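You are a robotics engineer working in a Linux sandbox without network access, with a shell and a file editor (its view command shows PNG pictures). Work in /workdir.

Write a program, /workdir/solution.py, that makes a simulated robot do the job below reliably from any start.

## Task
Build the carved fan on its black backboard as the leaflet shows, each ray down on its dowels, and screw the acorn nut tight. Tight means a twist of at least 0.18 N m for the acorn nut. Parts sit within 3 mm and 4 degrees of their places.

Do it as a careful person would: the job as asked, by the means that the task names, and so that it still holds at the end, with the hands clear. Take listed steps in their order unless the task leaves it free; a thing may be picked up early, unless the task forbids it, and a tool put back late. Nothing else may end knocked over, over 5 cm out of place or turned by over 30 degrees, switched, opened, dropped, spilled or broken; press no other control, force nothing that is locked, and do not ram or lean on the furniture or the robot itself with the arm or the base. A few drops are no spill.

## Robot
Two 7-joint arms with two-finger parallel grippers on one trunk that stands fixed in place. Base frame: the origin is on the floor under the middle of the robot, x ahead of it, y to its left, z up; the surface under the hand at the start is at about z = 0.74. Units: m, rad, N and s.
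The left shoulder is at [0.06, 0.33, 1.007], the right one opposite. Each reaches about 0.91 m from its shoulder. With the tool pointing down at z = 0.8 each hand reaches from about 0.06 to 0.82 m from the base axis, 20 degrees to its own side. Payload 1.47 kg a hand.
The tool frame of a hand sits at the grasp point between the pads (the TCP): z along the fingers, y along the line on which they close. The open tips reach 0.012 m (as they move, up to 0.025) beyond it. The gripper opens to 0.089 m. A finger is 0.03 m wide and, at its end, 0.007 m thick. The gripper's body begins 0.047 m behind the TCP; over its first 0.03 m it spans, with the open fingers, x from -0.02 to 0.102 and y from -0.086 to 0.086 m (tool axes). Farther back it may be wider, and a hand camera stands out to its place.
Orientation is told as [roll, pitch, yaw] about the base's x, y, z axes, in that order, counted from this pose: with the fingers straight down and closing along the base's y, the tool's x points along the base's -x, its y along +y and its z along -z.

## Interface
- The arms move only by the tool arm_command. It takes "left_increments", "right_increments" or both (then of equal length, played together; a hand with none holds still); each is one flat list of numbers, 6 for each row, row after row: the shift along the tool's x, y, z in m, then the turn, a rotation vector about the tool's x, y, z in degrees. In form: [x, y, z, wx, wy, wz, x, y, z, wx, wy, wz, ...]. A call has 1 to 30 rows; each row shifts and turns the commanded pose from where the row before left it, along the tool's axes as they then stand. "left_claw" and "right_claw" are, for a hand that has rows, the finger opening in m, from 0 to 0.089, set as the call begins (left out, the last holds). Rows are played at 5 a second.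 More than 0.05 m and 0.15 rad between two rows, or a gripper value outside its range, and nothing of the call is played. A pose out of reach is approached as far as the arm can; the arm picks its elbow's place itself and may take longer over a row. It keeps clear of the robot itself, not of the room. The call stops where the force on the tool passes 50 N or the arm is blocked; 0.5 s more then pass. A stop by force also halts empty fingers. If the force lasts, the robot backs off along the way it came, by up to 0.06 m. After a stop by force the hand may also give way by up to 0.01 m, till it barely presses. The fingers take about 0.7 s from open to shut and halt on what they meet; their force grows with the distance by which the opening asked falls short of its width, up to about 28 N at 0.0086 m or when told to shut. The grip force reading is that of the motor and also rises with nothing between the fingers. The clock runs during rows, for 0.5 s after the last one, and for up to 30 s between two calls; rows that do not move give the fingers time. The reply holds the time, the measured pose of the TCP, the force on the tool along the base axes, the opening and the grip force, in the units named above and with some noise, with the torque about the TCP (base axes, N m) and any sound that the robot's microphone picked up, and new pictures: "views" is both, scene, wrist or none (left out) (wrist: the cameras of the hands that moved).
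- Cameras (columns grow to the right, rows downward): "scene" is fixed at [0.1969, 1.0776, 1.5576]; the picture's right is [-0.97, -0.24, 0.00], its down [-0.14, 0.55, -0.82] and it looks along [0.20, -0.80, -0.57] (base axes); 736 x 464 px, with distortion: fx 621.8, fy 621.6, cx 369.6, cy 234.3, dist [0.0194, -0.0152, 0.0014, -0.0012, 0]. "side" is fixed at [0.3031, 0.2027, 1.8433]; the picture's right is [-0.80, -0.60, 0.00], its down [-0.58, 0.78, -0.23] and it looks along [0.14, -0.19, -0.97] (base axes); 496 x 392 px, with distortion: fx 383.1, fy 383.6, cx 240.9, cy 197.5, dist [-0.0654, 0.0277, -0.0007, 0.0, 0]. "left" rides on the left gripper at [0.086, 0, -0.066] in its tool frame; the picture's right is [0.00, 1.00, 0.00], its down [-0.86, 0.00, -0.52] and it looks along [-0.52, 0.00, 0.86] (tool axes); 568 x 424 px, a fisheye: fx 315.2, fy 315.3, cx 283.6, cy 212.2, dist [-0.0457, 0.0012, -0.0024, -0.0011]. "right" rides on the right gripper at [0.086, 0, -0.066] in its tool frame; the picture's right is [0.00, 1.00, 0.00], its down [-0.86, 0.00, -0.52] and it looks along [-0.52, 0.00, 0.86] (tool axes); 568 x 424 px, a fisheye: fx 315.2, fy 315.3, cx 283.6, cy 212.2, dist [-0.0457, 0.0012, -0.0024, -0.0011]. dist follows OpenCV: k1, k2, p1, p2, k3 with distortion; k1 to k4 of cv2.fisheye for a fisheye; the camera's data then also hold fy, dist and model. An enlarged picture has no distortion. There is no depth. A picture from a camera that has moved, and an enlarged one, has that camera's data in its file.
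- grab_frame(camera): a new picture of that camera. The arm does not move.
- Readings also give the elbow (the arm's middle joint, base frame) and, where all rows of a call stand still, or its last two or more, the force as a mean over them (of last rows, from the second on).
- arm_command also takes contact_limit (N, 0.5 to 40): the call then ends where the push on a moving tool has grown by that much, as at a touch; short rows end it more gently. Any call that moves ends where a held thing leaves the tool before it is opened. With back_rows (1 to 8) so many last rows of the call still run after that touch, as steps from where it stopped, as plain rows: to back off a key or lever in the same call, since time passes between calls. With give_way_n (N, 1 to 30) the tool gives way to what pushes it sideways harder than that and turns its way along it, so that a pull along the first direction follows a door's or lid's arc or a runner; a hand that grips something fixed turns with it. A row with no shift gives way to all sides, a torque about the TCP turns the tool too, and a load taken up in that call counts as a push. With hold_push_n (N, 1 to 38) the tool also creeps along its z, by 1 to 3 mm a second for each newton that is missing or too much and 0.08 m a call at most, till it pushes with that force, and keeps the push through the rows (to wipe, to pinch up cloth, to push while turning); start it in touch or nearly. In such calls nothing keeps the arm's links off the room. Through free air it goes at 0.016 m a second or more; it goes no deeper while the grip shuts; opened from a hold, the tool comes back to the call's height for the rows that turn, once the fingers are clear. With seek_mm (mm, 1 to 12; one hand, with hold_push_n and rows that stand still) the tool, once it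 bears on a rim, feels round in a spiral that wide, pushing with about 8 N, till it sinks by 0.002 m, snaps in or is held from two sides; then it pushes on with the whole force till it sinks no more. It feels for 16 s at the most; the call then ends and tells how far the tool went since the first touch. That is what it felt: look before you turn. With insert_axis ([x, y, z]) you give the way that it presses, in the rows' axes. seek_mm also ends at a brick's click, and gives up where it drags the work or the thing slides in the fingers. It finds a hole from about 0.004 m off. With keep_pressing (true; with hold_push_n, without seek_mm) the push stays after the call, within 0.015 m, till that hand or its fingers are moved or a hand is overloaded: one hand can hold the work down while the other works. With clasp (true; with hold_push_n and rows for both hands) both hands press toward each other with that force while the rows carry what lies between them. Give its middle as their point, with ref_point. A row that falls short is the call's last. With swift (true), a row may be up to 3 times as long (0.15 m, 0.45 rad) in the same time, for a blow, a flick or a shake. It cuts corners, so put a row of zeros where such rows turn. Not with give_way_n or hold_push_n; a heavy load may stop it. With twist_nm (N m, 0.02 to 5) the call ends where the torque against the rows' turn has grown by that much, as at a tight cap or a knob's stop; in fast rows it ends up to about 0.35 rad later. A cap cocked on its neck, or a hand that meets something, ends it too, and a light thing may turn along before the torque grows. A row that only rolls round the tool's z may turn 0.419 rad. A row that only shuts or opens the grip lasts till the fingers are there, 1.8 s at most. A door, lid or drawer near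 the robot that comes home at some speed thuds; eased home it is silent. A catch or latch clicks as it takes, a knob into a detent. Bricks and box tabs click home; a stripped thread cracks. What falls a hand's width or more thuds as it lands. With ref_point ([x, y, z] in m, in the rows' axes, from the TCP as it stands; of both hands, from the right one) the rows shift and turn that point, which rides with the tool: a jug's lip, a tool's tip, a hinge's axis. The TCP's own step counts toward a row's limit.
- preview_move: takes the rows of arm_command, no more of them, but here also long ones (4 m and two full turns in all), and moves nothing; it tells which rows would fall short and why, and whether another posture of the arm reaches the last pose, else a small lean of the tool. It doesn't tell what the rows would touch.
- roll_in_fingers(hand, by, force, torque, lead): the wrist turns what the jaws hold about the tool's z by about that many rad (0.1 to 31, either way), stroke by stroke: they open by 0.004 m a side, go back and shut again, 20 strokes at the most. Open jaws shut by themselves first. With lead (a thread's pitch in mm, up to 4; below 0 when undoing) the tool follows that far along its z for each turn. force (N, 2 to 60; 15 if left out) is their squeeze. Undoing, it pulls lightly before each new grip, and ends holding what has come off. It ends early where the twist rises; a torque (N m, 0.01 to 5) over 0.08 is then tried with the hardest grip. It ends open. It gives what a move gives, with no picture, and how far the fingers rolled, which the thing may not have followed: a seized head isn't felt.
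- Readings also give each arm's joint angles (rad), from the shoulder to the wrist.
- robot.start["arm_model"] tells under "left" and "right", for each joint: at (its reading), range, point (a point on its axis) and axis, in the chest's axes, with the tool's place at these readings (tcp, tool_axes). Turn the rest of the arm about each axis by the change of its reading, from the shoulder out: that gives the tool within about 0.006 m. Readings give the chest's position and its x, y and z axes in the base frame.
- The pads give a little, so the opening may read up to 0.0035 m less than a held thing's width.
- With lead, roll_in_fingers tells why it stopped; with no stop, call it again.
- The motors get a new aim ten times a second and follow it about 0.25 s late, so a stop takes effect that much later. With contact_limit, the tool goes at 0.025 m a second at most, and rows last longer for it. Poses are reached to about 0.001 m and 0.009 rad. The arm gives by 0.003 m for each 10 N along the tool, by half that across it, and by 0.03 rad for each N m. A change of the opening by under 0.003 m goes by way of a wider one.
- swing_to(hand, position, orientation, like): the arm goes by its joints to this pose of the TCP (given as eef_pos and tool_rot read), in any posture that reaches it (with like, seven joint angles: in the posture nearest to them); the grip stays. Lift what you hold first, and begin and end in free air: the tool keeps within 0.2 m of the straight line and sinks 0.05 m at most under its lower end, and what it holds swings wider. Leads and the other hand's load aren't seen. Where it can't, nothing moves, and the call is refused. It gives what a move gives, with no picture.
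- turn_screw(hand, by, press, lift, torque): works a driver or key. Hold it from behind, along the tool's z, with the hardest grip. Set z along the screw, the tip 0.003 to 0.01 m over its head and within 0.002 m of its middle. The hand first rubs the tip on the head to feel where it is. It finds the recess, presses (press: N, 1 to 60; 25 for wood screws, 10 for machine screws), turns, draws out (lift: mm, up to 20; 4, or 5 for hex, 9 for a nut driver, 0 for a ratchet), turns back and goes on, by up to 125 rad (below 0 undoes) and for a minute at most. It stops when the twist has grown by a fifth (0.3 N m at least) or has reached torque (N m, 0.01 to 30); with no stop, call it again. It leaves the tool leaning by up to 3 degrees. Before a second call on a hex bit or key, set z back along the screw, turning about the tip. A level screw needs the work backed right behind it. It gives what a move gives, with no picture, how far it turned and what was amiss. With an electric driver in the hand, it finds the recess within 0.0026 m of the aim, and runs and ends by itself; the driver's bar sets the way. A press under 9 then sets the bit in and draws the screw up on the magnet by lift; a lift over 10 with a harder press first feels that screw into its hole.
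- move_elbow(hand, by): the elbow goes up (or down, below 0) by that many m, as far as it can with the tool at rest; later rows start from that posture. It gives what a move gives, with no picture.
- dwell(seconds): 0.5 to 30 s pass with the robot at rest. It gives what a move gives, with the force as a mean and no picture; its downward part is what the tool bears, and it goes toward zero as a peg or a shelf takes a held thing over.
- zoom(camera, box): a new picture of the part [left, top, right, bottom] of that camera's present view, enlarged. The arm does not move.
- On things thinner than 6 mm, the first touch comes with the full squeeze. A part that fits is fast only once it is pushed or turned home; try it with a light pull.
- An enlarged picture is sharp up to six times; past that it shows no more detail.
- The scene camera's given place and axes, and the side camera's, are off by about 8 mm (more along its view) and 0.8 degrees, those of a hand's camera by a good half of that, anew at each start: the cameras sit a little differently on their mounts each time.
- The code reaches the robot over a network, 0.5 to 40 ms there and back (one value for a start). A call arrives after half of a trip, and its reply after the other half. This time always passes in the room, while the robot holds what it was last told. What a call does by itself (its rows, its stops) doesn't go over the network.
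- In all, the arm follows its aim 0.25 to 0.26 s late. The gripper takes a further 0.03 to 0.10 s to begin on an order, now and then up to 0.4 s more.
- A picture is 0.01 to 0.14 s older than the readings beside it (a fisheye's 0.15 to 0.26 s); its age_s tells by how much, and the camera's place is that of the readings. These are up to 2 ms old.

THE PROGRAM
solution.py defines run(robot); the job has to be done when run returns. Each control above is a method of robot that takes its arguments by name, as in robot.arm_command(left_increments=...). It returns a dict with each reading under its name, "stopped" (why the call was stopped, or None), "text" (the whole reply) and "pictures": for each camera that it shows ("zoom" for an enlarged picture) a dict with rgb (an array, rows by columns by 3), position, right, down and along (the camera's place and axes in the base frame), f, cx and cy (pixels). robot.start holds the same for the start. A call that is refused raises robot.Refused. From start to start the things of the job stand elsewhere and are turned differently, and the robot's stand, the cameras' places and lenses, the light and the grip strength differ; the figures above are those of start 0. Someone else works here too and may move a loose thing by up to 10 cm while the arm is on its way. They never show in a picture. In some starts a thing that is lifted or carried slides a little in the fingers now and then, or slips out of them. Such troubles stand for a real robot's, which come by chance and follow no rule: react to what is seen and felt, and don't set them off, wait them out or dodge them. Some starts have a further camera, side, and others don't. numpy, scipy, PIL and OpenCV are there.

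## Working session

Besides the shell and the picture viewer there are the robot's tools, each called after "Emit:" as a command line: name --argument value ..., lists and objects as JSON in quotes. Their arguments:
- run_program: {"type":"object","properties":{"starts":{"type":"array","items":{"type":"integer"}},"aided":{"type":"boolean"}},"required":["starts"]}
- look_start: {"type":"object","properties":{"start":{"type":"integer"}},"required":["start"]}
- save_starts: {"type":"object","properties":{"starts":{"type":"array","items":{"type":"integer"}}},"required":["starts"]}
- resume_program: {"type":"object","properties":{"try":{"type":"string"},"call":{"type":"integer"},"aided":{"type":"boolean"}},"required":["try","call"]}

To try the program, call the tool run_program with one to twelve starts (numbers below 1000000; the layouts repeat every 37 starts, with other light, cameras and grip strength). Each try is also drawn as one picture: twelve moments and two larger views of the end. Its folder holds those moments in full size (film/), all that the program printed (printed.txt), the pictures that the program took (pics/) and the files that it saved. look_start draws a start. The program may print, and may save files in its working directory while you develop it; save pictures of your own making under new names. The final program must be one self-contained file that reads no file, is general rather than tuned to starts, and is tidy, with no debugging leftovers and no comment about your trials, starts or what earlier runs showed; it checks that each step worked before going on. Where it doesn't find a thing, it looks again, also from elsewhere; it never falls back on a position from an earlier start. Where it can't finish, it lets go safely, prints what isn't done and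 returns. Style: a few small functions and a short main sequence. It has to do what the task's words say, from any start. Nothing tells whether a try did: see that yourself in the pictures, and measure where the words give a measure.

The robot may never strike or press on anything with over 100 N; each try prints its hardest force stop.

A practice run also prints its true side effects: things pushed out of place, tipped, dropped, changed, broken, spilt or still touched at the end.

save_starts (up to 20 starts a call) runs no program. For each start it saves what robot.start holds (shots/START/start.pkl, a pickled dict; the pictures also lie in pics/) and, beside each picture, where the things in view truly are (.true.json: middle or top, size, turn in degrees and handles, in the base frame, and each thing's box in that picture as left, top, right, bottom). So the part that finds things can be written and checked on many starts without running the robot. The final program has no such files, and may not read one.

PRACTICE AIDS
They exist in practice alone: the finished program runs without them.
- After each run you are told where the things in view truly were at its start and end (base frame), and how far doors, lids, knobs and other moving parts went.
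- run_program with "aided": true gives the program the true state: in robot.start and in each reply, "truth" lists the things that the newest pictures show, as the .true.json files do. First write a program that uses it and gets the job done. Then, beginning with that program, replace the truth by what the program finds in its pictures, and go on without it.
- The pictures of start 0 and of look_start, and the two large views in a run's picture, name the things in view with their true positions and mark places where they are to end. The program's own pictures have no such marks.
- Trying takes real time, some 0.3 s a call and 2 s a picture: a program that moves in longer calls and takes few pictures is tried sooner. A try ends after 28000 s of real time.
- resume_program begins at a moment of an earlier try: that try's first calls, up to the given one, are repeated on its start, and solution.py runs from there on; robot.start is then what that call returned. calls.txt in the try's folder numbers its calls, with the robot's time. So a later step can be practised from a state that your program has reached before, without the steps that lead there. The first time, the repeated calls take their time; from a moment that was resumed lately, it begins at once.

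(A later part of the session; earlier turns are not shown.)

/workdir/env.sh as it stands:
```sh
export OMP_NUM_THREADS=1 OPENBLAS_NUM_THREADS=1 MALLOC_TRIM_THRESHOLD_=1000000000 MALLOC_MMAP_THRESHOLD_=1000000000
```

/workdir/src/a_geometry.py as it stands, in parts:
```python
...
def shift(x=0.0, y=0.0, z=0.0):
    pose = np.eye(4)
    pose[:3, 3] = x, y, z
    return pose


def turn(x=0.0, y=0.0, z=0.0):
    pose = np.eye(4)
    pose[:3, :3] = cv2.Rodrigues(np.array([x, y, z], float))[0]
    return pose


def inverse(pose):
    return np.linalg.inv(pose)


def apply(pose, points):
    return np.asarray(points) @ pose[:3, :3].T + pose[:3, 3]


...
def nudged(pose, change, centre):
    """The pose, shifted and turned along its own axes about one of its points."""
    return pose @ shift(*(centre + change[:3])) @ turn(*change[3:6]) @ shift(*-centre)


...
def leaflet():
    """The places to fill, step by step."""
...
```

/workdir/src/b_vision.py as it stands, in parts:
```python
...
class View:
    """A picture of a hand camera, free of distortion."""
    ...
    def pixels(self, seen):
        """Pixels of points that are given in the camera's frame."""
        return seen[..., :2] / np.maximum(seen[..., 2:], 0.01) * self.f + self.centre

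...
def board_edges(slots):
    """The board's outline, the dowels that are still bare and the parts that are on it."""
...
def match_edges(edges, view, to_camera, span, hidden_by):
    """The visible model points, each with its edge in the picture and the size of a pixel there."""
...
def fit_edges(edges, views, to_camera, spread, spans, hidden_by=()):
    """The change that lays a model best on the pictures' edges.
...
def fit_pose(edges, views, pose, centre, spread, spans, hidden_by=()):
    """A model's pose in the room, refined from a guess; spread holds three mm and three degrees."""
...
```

```bash
cd /workdir; cat t_board.py; cat tab2.py; . env.sh; python tab2.py | head -80; ls runs runs/*; cat shots/0/pics/000_scene.true.json | head -60
```

```text
import pickle,json,time
exec(''.join(open(f'src/{n}.py').read() for n in('a_geometry','b_vision','c_arm')))
class R: pass
for s in range(37):
    r=R(); r.start=pickle.load(open(f'shots/{s}/start.pkl','rb'))
    arms=[Arm(r,h) for h in('left','right')]
    b=[t for t in json.load(open(f'shots/{s}/pics/000_scene.true.json'))['things'] if 'backboard' in t['name']][0]
    o=[]
    for a in arms:
        t=time.time(); v=View(a.lens,a); sc,p=find_board([v])
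        o.append('%.2f err %3.0f %4.0f  u %3.0f j %3.0f'%(sc,norm(apply(p,[.0915,0,0])[:2]-b['centre'][:2])*1000,heading(p[:,0])/DEG-90-b['yaw'],a.stance(a.pose)[1]/DEG,180+a.outward*r.start[a.side+'_joint angles'][6]/DEG))
    print(s,' | '.join(o),'%.1f'%(time.time()-t),np.round(arms[0].mount[:3,3],4))
im=v.rgb.copy(); im[v.blind>0]=im[v.blind>0]*.6+[100,0,0]; cv2.imwrite('v/a.png',im[:,:,::-1])
import json,glob,pickle,numpy as np
for s in range(37):
    T={}
    for c in ['scene','left','right','side']:
        try: d=json.load(open(f'shots/{s}/pics/000_{c}.true.json'))
        except: continue
        for t in d['things']: T[(t['name'],tuple(t['centre']))]=t
    L=list(T.values())
    b=[t for t in L if 'backboard' in t['name']][0]
    o=[t for t in L if t is not b]
    P=np.array([t['centre'] for t in o])
    dl=np.hypot(P[:,0]-.06,P[:,1]-.33); dr=np.hypot(P[:,0]-.06,P[:,1]+.33)
    print(s,b['centre'][:2],b['yaw'],b['tilt'],'x',P[:,0].min(),P[:,0].max(),'y',P[:,1].min(),P[:,1].max(),'reach %.3f'%np.minimum(dl,dr).max(),'board L %.2f R %.2f'%(np.hypot(b['centre'][0]-.06,b['centre'][1]-.33),np.hypot(b['centre'][0]-.06,b['centre'][1]+.33)),'tilts',sorted([t['tilt'] for t in o if t['tilt']],reverse=True),'top %.3f'%max(t['foot_top_z'][1] for t in o if 'nut' not in t['name']), [ (t['tilt'],t['centre'][2]) for t in o if 'nut' in t['name']])
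0 [0.559, 0.03] -90.0 0 x 0.365 0.719 y -0.469 0.41 reach 0.659 board L 0.58 R 0.62 tilts [23, 9, 8] top 0.773 [(0, 0.756), (23, 0.751), (0, 0.756), (0, 0.756), (0, 0.756), (0, 0.747), (0, 0.756), (0, 0.765)]
1 [0.609, 0.13] -90.0 0 x 0.427 0.709 y -0.367 0.52 reach 0.677 board L 0.58 R 0.72 tilts [8, 7, 6] top 0.768 [(0, 0.756), (0, 0.756), (0, 0.756), (0, 0.756), (0, 0.756), (0, 0.747), (0, 0.756), (0, 0.765)]
2 [0.626, 0.031] -13.0 0 x 0.521 0.787 y -0.501 0.41 reach 0.727 board L 0.64 R 0.67 tilts [10, 6] top 0.763 [(10, 0.757), (6, 0.754), (0, 0.756), (0, 0.756), (0, 0.756), (0, 0.756), (0, 0.756), (0, 0.756)]
3 [0.709, 0.13] -90.0 0 x 0.529 0.832 y -0.295 0.51 reach 0.781 board L 0.68 R 0.80 tilts [13] top 0.768 [(0, 0.756), (0, 0.756), (0, 0.756), (0, 0.756), (0, 0.756), (0, 0.756), (0, 0.756), (0, 0.756)]
4 [0.659, 0.08] -90.0 0 x 0.477 0.775 y -0.428 0.46 reach 0.723 board L 0.65 R 0.73 tilts [7] top 0.764 [(0, 0.756), (0, 0.756), (0, 0.756), (0, 0.756), (0, 0.756), (0, 0.747), (0, 0.756), (0, 0.765)]
5 [0.66, -0.02] -90.0 0 x 0.505 0.771 y -0.533 0.361 reach 0.713 board L 0.69 R 0.68 tilts [7] top 0.763 [(0, 0.756), (0, 0.756), (0, 0.756), (0, 0.756), (0, 0.756), (0, 0.756), (0, 0.756), (0, 0.756)]
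6 [0.709, 0.13] -90.0 0 x 0.525 0.843 y -0.363 0.51 reach 0.798 board L 0.68 R 0.80 tilts [] top 0.763 [(0, 0.756), (0, 0.756), (0, 0.756), (0, 0.756), (0, 0.756), (0, 0.756), (0, 0.756), (0, 0.765)]
7 [0.66, -0.07] -90.0 0 x 0.473 0.793 y -0.582 0.31 reach 0.743 board L 0.72 R 0.65 tilts [7] top 0.765 [(0, 0.756), (0, 0.747), (0, 0.756), (0, 0.756), (0, 0.756), (0, 0.756), (0, 0.756), (0, 0.756)]
8 [0.61, -0.02] -90.0 0 x 0.429 0.643 y -0.527 0.36 reach 0.593 board L 0.65 R 0.63 tilts [7] top 0.763 [(0, 0.756), (0, 0.756), (0, 0.756), (0, 0.756), (0, 0.756), (7, 0.754), (0, 0.756), (0, 0.765)]
9 [0.71, -0.07] -90.0 0 x 0.49 0.832 y -0.494 0.296 reach 0.772 board L 0.76 R 0.70 tilts [5] top 0.763 [(0, 0.756), (0, 0.756), (0, 0.747), (0, 0.756), (0, 0.756), (5, 0.752), (0, 0.756), (0, 0.756)]
10 [0.516, 0.488] -45.0 0 x 0.165 0.858 y 0.13 0.754 reach 0.809 board L 0.48 R 0.94 tilts [24] top 0.769 [(0, 0.747), (0, 0.756), (0, 0.756), (0, 0.756), (0, 0.756), (0, 0.756), (0, 0.756), (0, 0.756)]
11 [0.609, 0.03] -90.0 0 x 0.4 0.737 y -0.375 0.409 reach 0.677 board L 0.63 R 0.66 tilts [19, 19, 5] top 0.765 [(0, 0.756), (19, 0.751), (0, 0.756), (0, 0.756), (0, 0.756), (5, 0.752), (0, 0.756), (0, 0.756)]
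12 [0.71, -0.07] -90.0 0 x 0.529 0.828 y -0.572 0.31 reach 0.769 board L 0.76 R 0.70 tilts [15, 6, 6] top 0.768 [(0, 0.756), (0, 0.756), (0, 0.756), (0, 0.756), (0, 0.756), (0, 0.756), (0, 0.747), (0, 0.756)]
13 [0.709, 0.03] -90.0 0 x 0.527 0.824 y -0.469 0.41 reach 0.764 board L 0.71 R 0.74 tilts [13] top 0.772 [(0, 0.756), (0, 0.756), (0, 0.756), (0, 0.756), (0, 0.756), (0, 0.756), (0, 0.756), (0, 0.756)]
14 [0.709, 0.08] -90.0 0 x 0.512 0.847 y -0.35 0.46 reach 0.792 board L 0.70 R 0.77 tilts [7, 6, 6] top 0.768 [(0, 0.756), (6, 0.753), (0, 0.756), (0, 0.756), (0, 0.756), (0, 0.756), (0, 0.756), (0, 0.765)]
15 [0.61, -0.07] -90.0 0 x 0.445 0.738 y -0.565 0.31 reach 0.678 board L 0.68 R 0.61 tilts [] top 0.763 [(0, 0.756), (0, 0.756), (0, 0.756), (0, 0.756), (0, 0.756), (0, 0.756), (0, 0.756), (0, 0.765)]
16 [0.66, -0.07] -90.0 0 x 0.469 0.776 y -0.491 0.31 reach 0.719 board L 0.72 R 0.65 tilts [15, 7] top 0.768 [(0, 0.756), (0, 0.756), (7, 0.755), (0, 0.756), (0, 0.756), (0, 0.747), (0, 0.756), (0, 0.756)]
17 [0.709, 0.08] -90.0 0 x 0.507 0.818 y -0.396 0.46 reach 0.765 board L 0.70 R 0.77 tilts [9, 7, 7] top 0.769 [(0, 0.756), (0, 0.756), (0, 0.756), (0, 0.756), (0, 0.756), (0, 0.756), (0, 0.747), (0, 0.765)]
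18 [0.66, -0.02] -90.0 0 x 0.465 0.789 y -0.451 0.36 reach 0.734 board L 0.69 R 0.68 tilts [10, 6] top 0.767 [(0, 0.756), (0, 0.756), (0, 0.756), (0, 0.756), (0, 0.756), (0, 0.756), (0, 0.756), (0, 0.756)]
19 [0.609, 0.08] -90.0 0 x 0.383 0.755 y -0.369 0.46 reach 0.720 board L 0.60 R 0.69 tilts [6, 5] top 0.765 [(0, 0.756), (0, 0.756), (0, 0.756), (0, 0.756), (0, 0.756), (0, 0.756), (0, 0.747), (0, 0.756)]
20 [0.71, -0.02] -90.0 0 x 0.543 0.829 y -0.436 0.299 reach 0.770 board L 0.74 R 0.72 tilts [] top 0.763 [(0, 0.756), (0, 0.756), (0, 0.756), (0, 0.756), (0, 0.756), (0, 0.747), (0, 0.756), (0, 0.756)]
21 [0.659, 0.13] -90.0 0 x 0.477 0.793 y -0.322 0.51 reach 0.734 board L 0.63 R 0.76 tilts [5] top 0.765 [(0, 0.756), (0, 0.747), (0, 0.756), (0, 0.756), (0, 0.756), (0, 0.756), (0, 0.756), (0, 0.765)]
22 [0.659, -0.02] -90.0 0 x 0.459 0.789 y -0.479 0.36 reach 0.729 board L 0.69 R 0.67 tilts [6, 5] top 0.766 [(0, 0.747), (0, 0.756), (0, 0.756), (0, 0.756), (0, 0.756), (0, 0.756), (0, 0.756), (0, 0.765)]
23 [0.56, -0.02] -90.0 0 x 0.348 0.686 y -0.547 0.379 reach 0.626 board L 0.61 R 0.59 tilts [] top 0.763 [(0, 0.756), (0, 0.756), (0, 0.756), (0, 0.756), (0, 0.756), (0, 0.747), (0, 0.756), (0, 0.765)]
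24 [0.559, 0.08] -90.0 0 x 0.347 0.693 y -0.397 0.46 reach 0.646 board L 0.56 R 0.65 tilts [] top 0.763 [(0, 0.756), (0, 0.756), (0, 0.747), (0, 0.756), (0, 0.756), (0, 0.756), (0, 0.756), (0, 0.756)]
25 [0.61, -0.02] -90.0 0 x 0.419 0.667 y -0.517 0.36 reach 0.609 board L 0.65 R 0.63 tilts [] top 0.763 [(0, 0.756), (0, 0.756), (0, 0.756), (0, 0.756), (0, 0.756), (0, 0.756), (0, 0.756), (0, 0.756)]
26 [0.709, 0.08] -90.0 0 x 0.528 0.817 y -0.421 0.462 reach 0.775 board L 0.70 R 0.77 tilts [8, 6] top 0.768 [(0, 0.756), (0, 0.756), (0, 0.756), (0, 0.756), (0, 0.756), (0, 0.756), (0, 0.756), (0, 0.765)]
27 [0.66, -0.07] -90.0 0 x 0.474 0.781 y -0.593 0.31 reach 0.721 board L 0.72 R 0.65 tilts [] top 0.763 [(0, 0.756), (0, 0.747), (0, 0.756), (0, 0.756), (0, 0.756), (0, 0.756), (0, 0.756), (0, 0.756)]
28 [0.66, -0.02] -90.0 0 x 0.472 0.781 y -0.529 0.36 reach 0.721 board L 0.69 R 0.68 tilts [] top 0.763 [(0, 0.756), (0, 0.747), (0, 0.756), (0, 0.756), (0, 0.756), (0, 0.756), (0, 0.756), (0, 0.756)]
29 [0.659, 0.08] -90.0 0 x 0.487 0.784 y -0.405 0.474 reach 0.730 board L 0.65 R 0.73 tilts [] top 0.763 [(0, 0.756), (0, 0.756), (0, 0.756), (0, 0.756), (0, 0.756), (0, 0.756), (0, 0.756), (0, 0.765)]
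30 [0.609, 0.08] -90.0 0 x 0.427 0.736 y -0.428 0.46 reach 0.697 board L 0.60 R 0.69 tilts [90, 10, 8] top 0.769 [(0, 0.756), (8, 0.756), (0, 0.756), (0, 0.756), (0, 0.756), (0, 0.756), (0, 0.756), (90, 0.754)]
31 [0.56, -0.02] -90.0 0 x 0.374 0.689 y -0.449 0.369 reach 0.631 board L 0.61 R 0.59 tilts [12, 6] top 0.767 [(0, 0.756), (0, 0.756), (0, 0.756), (0, 0.756), (0, 0.756), (0, 0.747), (0, 0.756), (0, 0.756)]
32 [0.709, 0.13] -90.0 0 x 0.517 0.831 y -0.37 0.521 reach 0.783 board L 0.68 R 0.80 tilts [8, 6, 5] top 0.769 [(0, 0.756), (0, 0.756), (0, 0.756), (0, 0.756), (0, 0.756), (0, 0.756), (0, 0.756), (0, 0.765)]
33 [0.71, -0.02] -90.0 0 x 0.5 0.757 y -0.5 0.36 reach 0.705 board L 0.74 R 0.72 tilts [13] top 0.770 [(0, 0.756), (0, 0.756), (0, 0.756), (0, 0.756), (0, 0.756), (0, 0.756), (0, 0.756), (0, 0.765)]
34 [0.61, -0.02] -90.0 0 x 0.428 0.749 y -0.474 0.346 reach 0.718 board L 0.65 R 0.63 tilts [25, 7] top 0.766 [(0, 0.756), (0, 0.756), (0, 0.756), (0, 0.756), (0, 0.756), (0, 0.747), (0, 0.756), (25, 0.76)]
35 [0.609, 0.08] -90.0 0 x 0.399 0.777 y -0.431 0.46 reach 0.722 board L 0.60 R 0.69 tilts [21, 7, 6] top 0.768 [(0, 0.756), (7, 0.754), (0, 0.756), (0, 0.756), (0, 0.756), (0, 0.747), (0, 0.756), (0, 0.765)]
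36 [0.61, -0.02] -90.0 0 x 0.425 0.776 y -0.498 0.36 reach 0.725 board L 0.65 R 0.63 tilts [28, 9, 7, 6, 6] top 0.769 [(0, 0.756), (0, 0.756), (6, 0.755), (0, 0.756), (0, 0.756), (7, 0.754), (0, 0.747), (0, 0.756)]
runs:
002_start1
004_start0
005_start0
006_start0

runs/002_start1:
pics

runs/004_start0:
calls.txt
film
film.png
log.pkl
pics
printed.txt
solution.py

runs/005_start0:
calls.txt
film
film.png
log.pkl
pics
printed.txt
solution.py

runs/006_start0:
calls.txt
film
film.png
log.pkl
pics
printed.txt
solution.py
{"time_s": 0.0, "things": [{"name": "half-round backboard", "centre": [0.559, 0.03, 0.774], "size": [0.316, 0.223, 0.068], "yaw": -90.0, "tilt": 0, "foot_top_z": [0.74, 0.807], "box": [277, 207, 393, 301]}, {"name": "shortest walnut ray", "centre": [0.583, 0.227, 0.756], "size": [0.114, 0.028, 0.014], "yaw": 0.0, "tilt": 0, "foot_top_z": [0.749, 0.763], "box": [259, 287, 316, 306]}, {"name": "short walnut ray", "centre": [0.686, 0.304, 0.751], "size": [0.128, 0.028, 0.014], "yaw": 99.0, "tilt": 23, "foot_top_z": [0.736, 0.766], "box": [206, 292, 234, 342]}, {"name": "long walnut ray", "centre": [0.437, 0.288, 0.756], "size": [0.142, 0.028, 0.014], "yaw": 0.0, "tilt": 0, "foot_top_z": [0.749, 0.763], "box": [313, 319, 388, 342]}, {"name": "longest walnut ray", "centre": [0.444, 0.41, 0.756], "size": [0.156, 0.028, 0.014], "yaw": 0.0, "tilt": 0, "foot_top_z": [0.749, 0.763], "box": [282, 364, 372, 393]}, {"name": "long walnut ray", "centre": [0.437, 0.349, 0.756], "size": [0.142, 0.028, 0.014], "yaw": 0.0, "tilt": 0, "foot_top_z": [0.749, 0.763], "box": [302, 341, 380, 367]}, {"name": "short walnut ray", "centre": [0.384, 0.089, 0.747], "size": [0.128, 0.028, 0.014], "yaw": -122.0, "tilt": 0, "foot_top_z": [0.74, 0.754], "box": [378, 258, 424, 291]}, {"name":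 "shortest walnut ray", "centre": [0.582, 0.317, 0.756], "size": [0.114, 0.028, 0.014], "yaw": 23.0, "tilt": 0, "foot_top_z": [0.749, 0.763], "box": [238, 321, 302, 338]}, {"name": "short lime ray", "centre": [0.719, -0.313, 0.747], "size": [0.1, 0.034, 0.014], "yaw": 158.0, "tilt": 0, "foot_top_z": [0.74, 0.754], "box": [295, 157, 326, 173]}, {"name": "middle cherry ray", "centre": [0.365, -0.118, 0.753], "size": [0.114, 0.034, 0.014], "yaw": -42.0, "tilt": 8, "foot_top_z": [0.739, 0.767], "box": [410, 204, 444, 236]}, {"name": "long lime ray", "centre": [0.536, -0.469, 0.747], "size": [0.128, 0.034, 0.014], "yaw": 25.0, "tilt": 0, "foot_top_z": [0.74, 0.754], "box": [369, 142, 411, 153]}, {"name": "long lime ray", "centre": [0.384, -0.379, 0.756], "size": [0.128, 0.034, 0.014], "yaw": -65.0, "tilt": 9, "foot_top_z": [0.739, 0.773], "box": [426, 155, 446, 176]}, {"name": "middle cherry ray", "centre": [0.478, -0.317, 0.756], "size": [0.114, 0.034, 0.014], "yaw": -101.0, "tilt": 0, "foot_top_z": [0.749, 0.763], "box": [388, 160, 410, 184]}, {"name": "short lime ray", "centre": [0.604, -0.214, 0.756], "size": [0.1, 0.034, 0.014], "yaw": -23.0, "tilt": 0, "foot_top_z": [0.749, 0.763], "box": [324, 175, 357, 194]}, {"name": "half-round hub", "centre": [0.598, -0.322, 0.755], "size": [0.098, 0.054, 0.013], "yaw": -90.0, "tilt": 0, "foot_top_z": [0.749, 0.762], "box": [344, 158, 363, 177]}, {"name": "acorn nut", "centre": [0.473, -0.155, 0.765], "size": [0.028, 0.028, 0.033], "yaw": -179.0, "tilt": 0, "foot_top_z": [0.749, 0.782], "box": [380, 194, 392, 209]}]}
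```

View /workdir/start0/pics/000_scene.png

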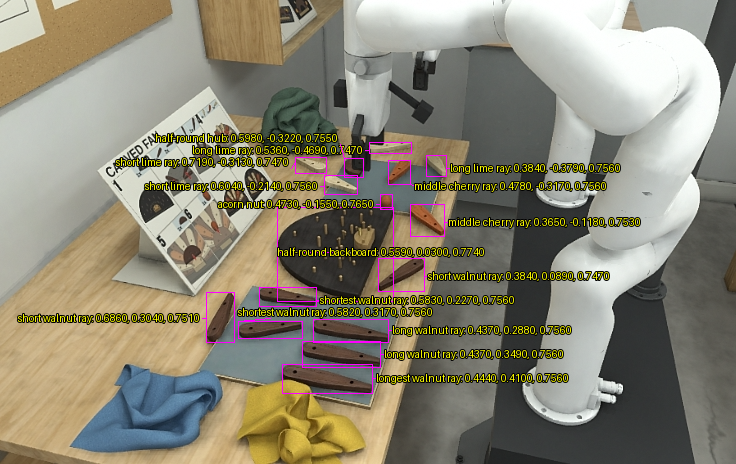

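View /workdir/start0/pics/000_left.png

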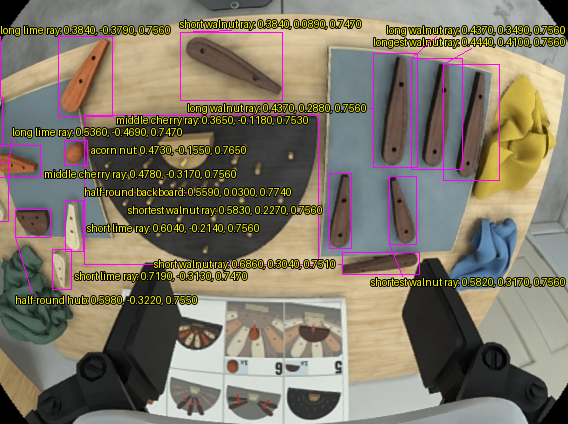

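```bash
cd /workdir; . env.sh; python -c "
import cv2,numpy as np
ims=[cv2.resize(cv2.imread(f'shots/{s}/pics/000_scene.png'),(490,309)) for s in (2,3,6,9,10,12,14,23,30)]
cv2.imwrite('v/a.png',np.vstack([np.hstack(ims[i:i+3]) for i in (0,3,6)]))"
```

```text
(no output)
```

View /workdir/v/a.png

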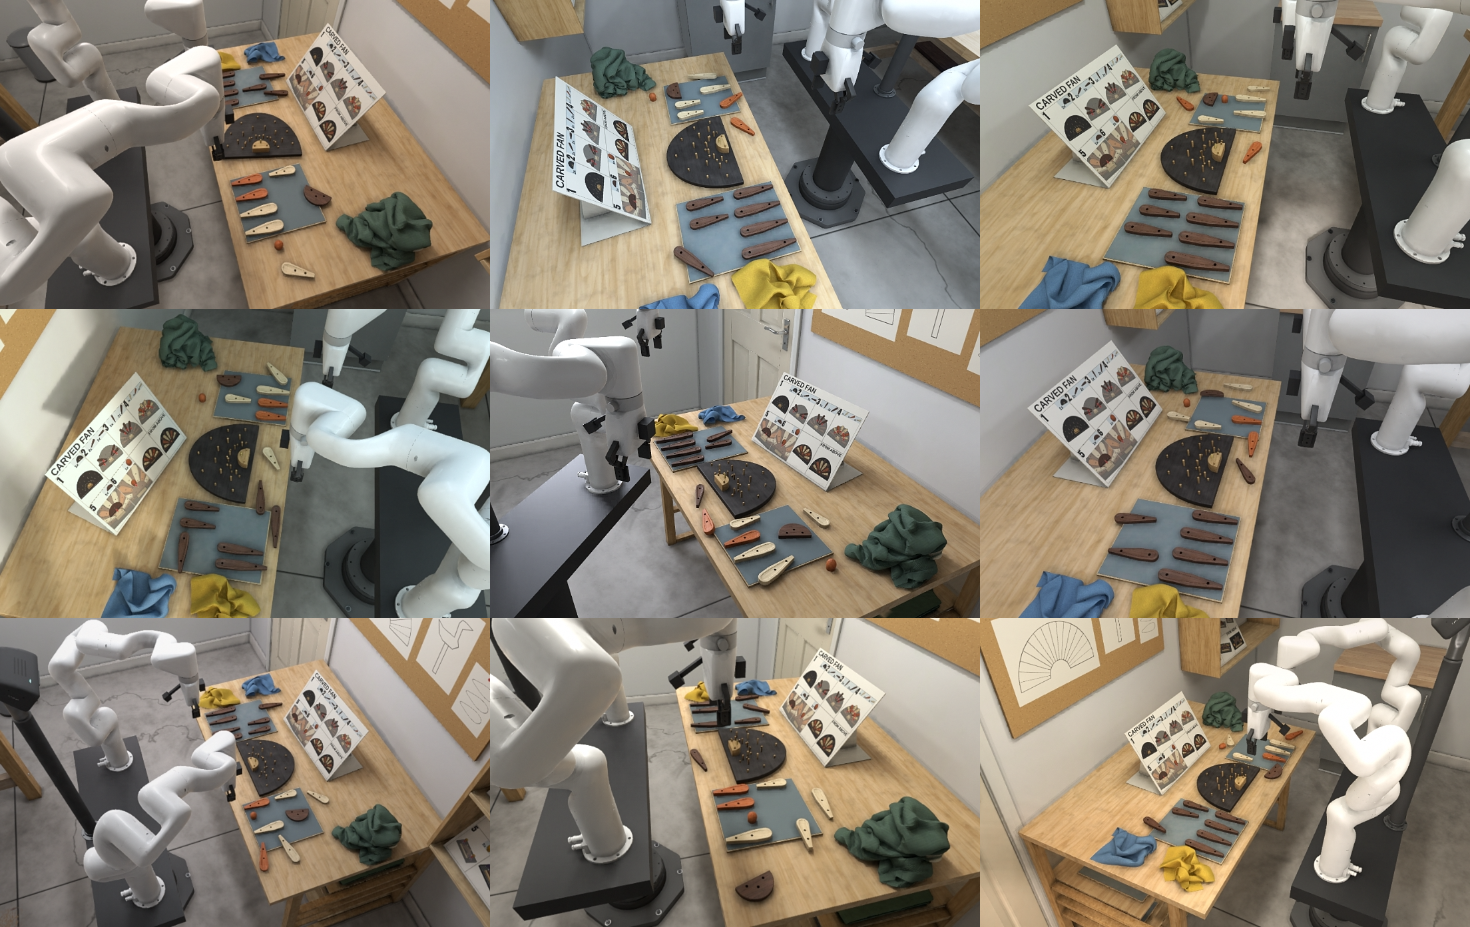

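```bash
cd /workdir; . env.sh
cat > mk.sh <<'E'
#!/bin/bash
# ./mk.sh [dbg] [extra files]
cd /workdir
cat src/*.py > solution.py
if [ "$1" = dbg ]; then shift; cat "$@" dbg.py >> solution.py; fi
python -m py_compile solution.py && wc -l solution.py
E
chmod +x mk.sh
cat > off.py <<'E'
import pickle,json,time,glob,sys
exec(''.join(open(f).read() for f in sorted(glob.glob('/workdir/src/*.py'))))
np.set_printoptions(precision=2,suppress=True,linewidth=200)
class R:
    class Refused(Exception): pass
def robot_of(s):
    r=R(); r.start=pickle.load(open(f'/workdir/shots/{s}/start.pkl','rb')); return r
def draw(view,edges,pose,span=0.001,scale=2,hidden_by=(),im=None):
    if im is None:
        im=np.clip(view.rgb*1.0,0,255); im=(im/255)**0.7*255; im[view.blind>0]=im[view.blind>0]*.7+[60,0,0]
        im=cv2.resize(im.astype(np.uint8),None,fx=scale,fy=scale,interpolation=cv2.INTER_CUBIC)
    tc=inverse(view.pose)@pose
    rows,goal,pixel,found=match_edges(edges,view,tc,span,hidden_by)
    if len(rows):
        px=view.pixels(apply(tc,rows[:,:3]))
        for p,g,f in zip(px,goal,found):
            q=lambda a:tuple(np.round((a+.5)*scale-.5).astype(int))
            if f: cv2.circle(im,q(g),0,(255,255,0),-1)
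            cv2.circle(im,q(p),1,(0,255,0) if f else (255,0,0),-1)
    return im
def save(im,n='a'): cv2.imwrite(f'/workdir/v/{n}.png',np.ascontiguousarray(im[:,:,::-1]))
def grid(ims,c):
    h=max(i.shape[0] for i in ims); w=max(i.shape[1] for i in ims)
    ims=[np.pad(i,((0,h-i.shape[0]),(0,w-i.shape[1]),(0,0))) for i in ims]
    while len(ims)%c: ims.append(ims[0]*0)
    return np.vstack([np.hstack(ims[i:i+c]) for i in range(0,len(ims),c)])
E
cat > t_cal.py <<'E'
from off import *
L=pickle.load(open('runs/005_start0/log.pkl','rb'))
for i,l in enumerate(L): print(i,l['tag'],l['cam'],l['box'],end=' | ')
r=robot_of(0)
slots=sum(leaflet(),[])
for side,idx in (('left',range(10)),('right',range(38,44))):
    arm=Arm(r,side)
    views=[View(L[i]['pic'],arm) for i in idx]
    board=shift(.468+.008,.031-.006,.758)@turn(z=.03)
    def placed(c): return nudged(board,np.r_[c[6:9],0,0,c[9]],BOARD_CENTRE)
    def tc(c,v): return inverse(v.tool@nudged(arm.stated_mount,c[:6],np.zeros(3)))@placed(c)
    t=time.time()
    fit=fit_edges(board_edges(slots),views,tc,[.005]*3+[.01]*3+[.01,.01,.003,.05],[20,12,8,5,3,2,1,.6])
    print(side,fit.change*1000,fit.outline,fit.count,time.time()-t,placed(fit.change)[:3,3]*1000)
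    arm.mount=nudged(arm.stated_mount,fit.change[:6],np.zeros(3)); b=placed(fit.change)
    for v in views:
        f=fit_pose(board_edges(slots),[v],b,BOARD_CENTRE,[3,3,3,.3,.3,2],[2,1,.6]); print(f.change*1000,round(f.outline,2),f.count)
    if side=='left': save(grid([draw(v,board_edges(slots),b,scale=1.4) for v in views[:4]],2))
E
python t_cal.py
```

```text
0 board left [113.60000000000002, 42.19999999999999, 453.6, 382.2] | 1 board left [113.60000000000002, 42.19999999999999, 453.6, 382.2] | 2 board left [113.60000000000002, 42.19999999999999, 453.6, 382.2] | 3 board left [113.60000000000002, 42.19999999999999, 453.6, 382.2] | 4 board left [113.60000000000002, 42.19999999999999, 453.6, 382.2] | 5 board left [113.60000000000002, 42.19999999999999, 453.6, 382.2] | 6 board left [113.60000000000002, 42.19999999999999, 453.6, 382.2] | 7 board left [113.60000000000002, 42.19999999999999, 453.6, 382.2] | 8 board left [113.60000000000002, 42.19999999999999, 453.6, 382.2] | 9 board left [113.60000000000002, 42.19999999999999, 453.6, 382.2] | 10 boss left [183.60000000000002, 112.19999999999999, 383.6, 312.2] | 11 boss left [183.60000000000002, 112.19999999999999, 383.6, 312.2] | 12 ray left [148.60000000000002, 77.19999999999999, 418.6, 347.2] | 13 ray left [148.60000000000002, 77.19999999999999, 418.6, 347.2] | 14 ray left [148.60000000000002, 77.19999999999999, 418.6, 347.2] | 15 ray left [148.60000000000002, 77.19999999999999, 418.6, 347.2] | 16 ray left [148.60000000000002, 77.19999999999999, 418.6, 347.2] | 17 ray left [148.60000000000002, 77.19999999999999, 418.6, 347.2] | 18 ray left [148.60000000000002, 77.19999999999999, 418.6, 347.2] | 19 ray left [148.60000000000002, 77.19999999999999, 418.6, 347.2] | 20 fingers left None | 21 fingers left None | 22 fingers left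 None | 23 fingers left None | 24 fingers left None | 25 fingers left None | 26 fingers left None | 27 fingers left None | 28 ray right [163.60000000000002, 92.19999999999999, 403.6, 332.2] | 29 ray right [163.60000000000002, 92.19999999999999, 403.6, 332.2] | 30 ray right [163.60000000000002, 92.19999999999999, 403.6, 332.2] | 31 ray right [163.60000000000002, 92.19999999999999, 403.6, 332.2] | 32 ray right [163.60000000000002, 92.19999999999999, 403.6, 332.2] | 33 ray right [163.60000000000002, 92.19999999999999, 403.6, 332.2] | 34 ray right [163.60000000000002, 92.19999999999999, 403.6, 332.2] | 35 ray right [163.60000000000002, 92.19999999999999, 403.6, 332.2] | 36 ray right [228.60000000000002, 157.2, 338.6, 267.2] | 37 ray right [228.60000000000002, 157.2, 338.6, 267.2] | 38 board right [113.60000000000002, 42.19999999999999, 453.6, 382.2] | 39 board right [113.60000000000002, 42.19999999999999, 453.6, 382.2] | 40 board right [113.60000000000002, 42.19999999999999, 453.6, 382.2] | 41 board right [113.60000000000002, 42.19999999999999, 453.6, 382.2] | 42 board right [113.60000000000002, 42.19999999999999, 453.6, 382.2] | 43 board right [113.60000000000002, 42.19999999999999, 453.6, 382.2] | left [ -3.62   4.56   1.42  -1.39   4.36   9.83  -7.8    3.84  -0.07 -27.92] 0.7975302604230347 6523 1.835888385772705 [468.06  30.84 757.93]
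[ 0.17 -0.31  0.37  0.41 -1.32  1.53] 0.85 741
[ 0.14  0.11 -0.14  1.92  0.81  0.37] 0.85 701
[-0.19  0.03 -0.43  1.7  -0.62  0.26] 0.83 679
[ 0.13 -0.09 -0.05  1.45 -1.51 -0.94] 0.75 628
[-0.13 -0.1  -0.01 -1.1   1.19 -0.06] 0.84 691
[ 0.11  0.17  0.22 -0.87 -0.05  0.03] 0.78 641
[-0.05  0.02 -0.   -0.64 -1.61 -0.03] 0.83 638
[-0.19  0.08 -0.18  1.49  1.78  0.66] 0.71 564
[ 0.18 -0.11  0.21  0.42 -1.27  0.03] 0.81 657
[-0.06  0.08 -0.04  0.43 -1.82  0.1 ] 0.85 692
right [ -5.37   1.2    8.11   3.6   -8.12   0.91  -7.86   2.83   1.39 -31.91] 0.7537823834196892 3637 0.942535400390625 [468.03  30.15 759.39]
[-0.08 -0.13 -0.15 -1.05 -1.58 -0.58] 0.84 694
[ 0.07  0.04  0.19  0.24 -0.22  0.15] 0.84 695
[-0.04  0.09  0.12  0.46  1.31 -0.09] 0.82 665
[ 0.08 -0.48  0.27  0.68  0.24 -0.23] 0.84 628
[ 0.14 -0.47 -1.01  0.06  5.28 -0.64] 0.73 580
[-0.19  0.61 -0.8   1.59  2.18  0.19] 0.78 638
```

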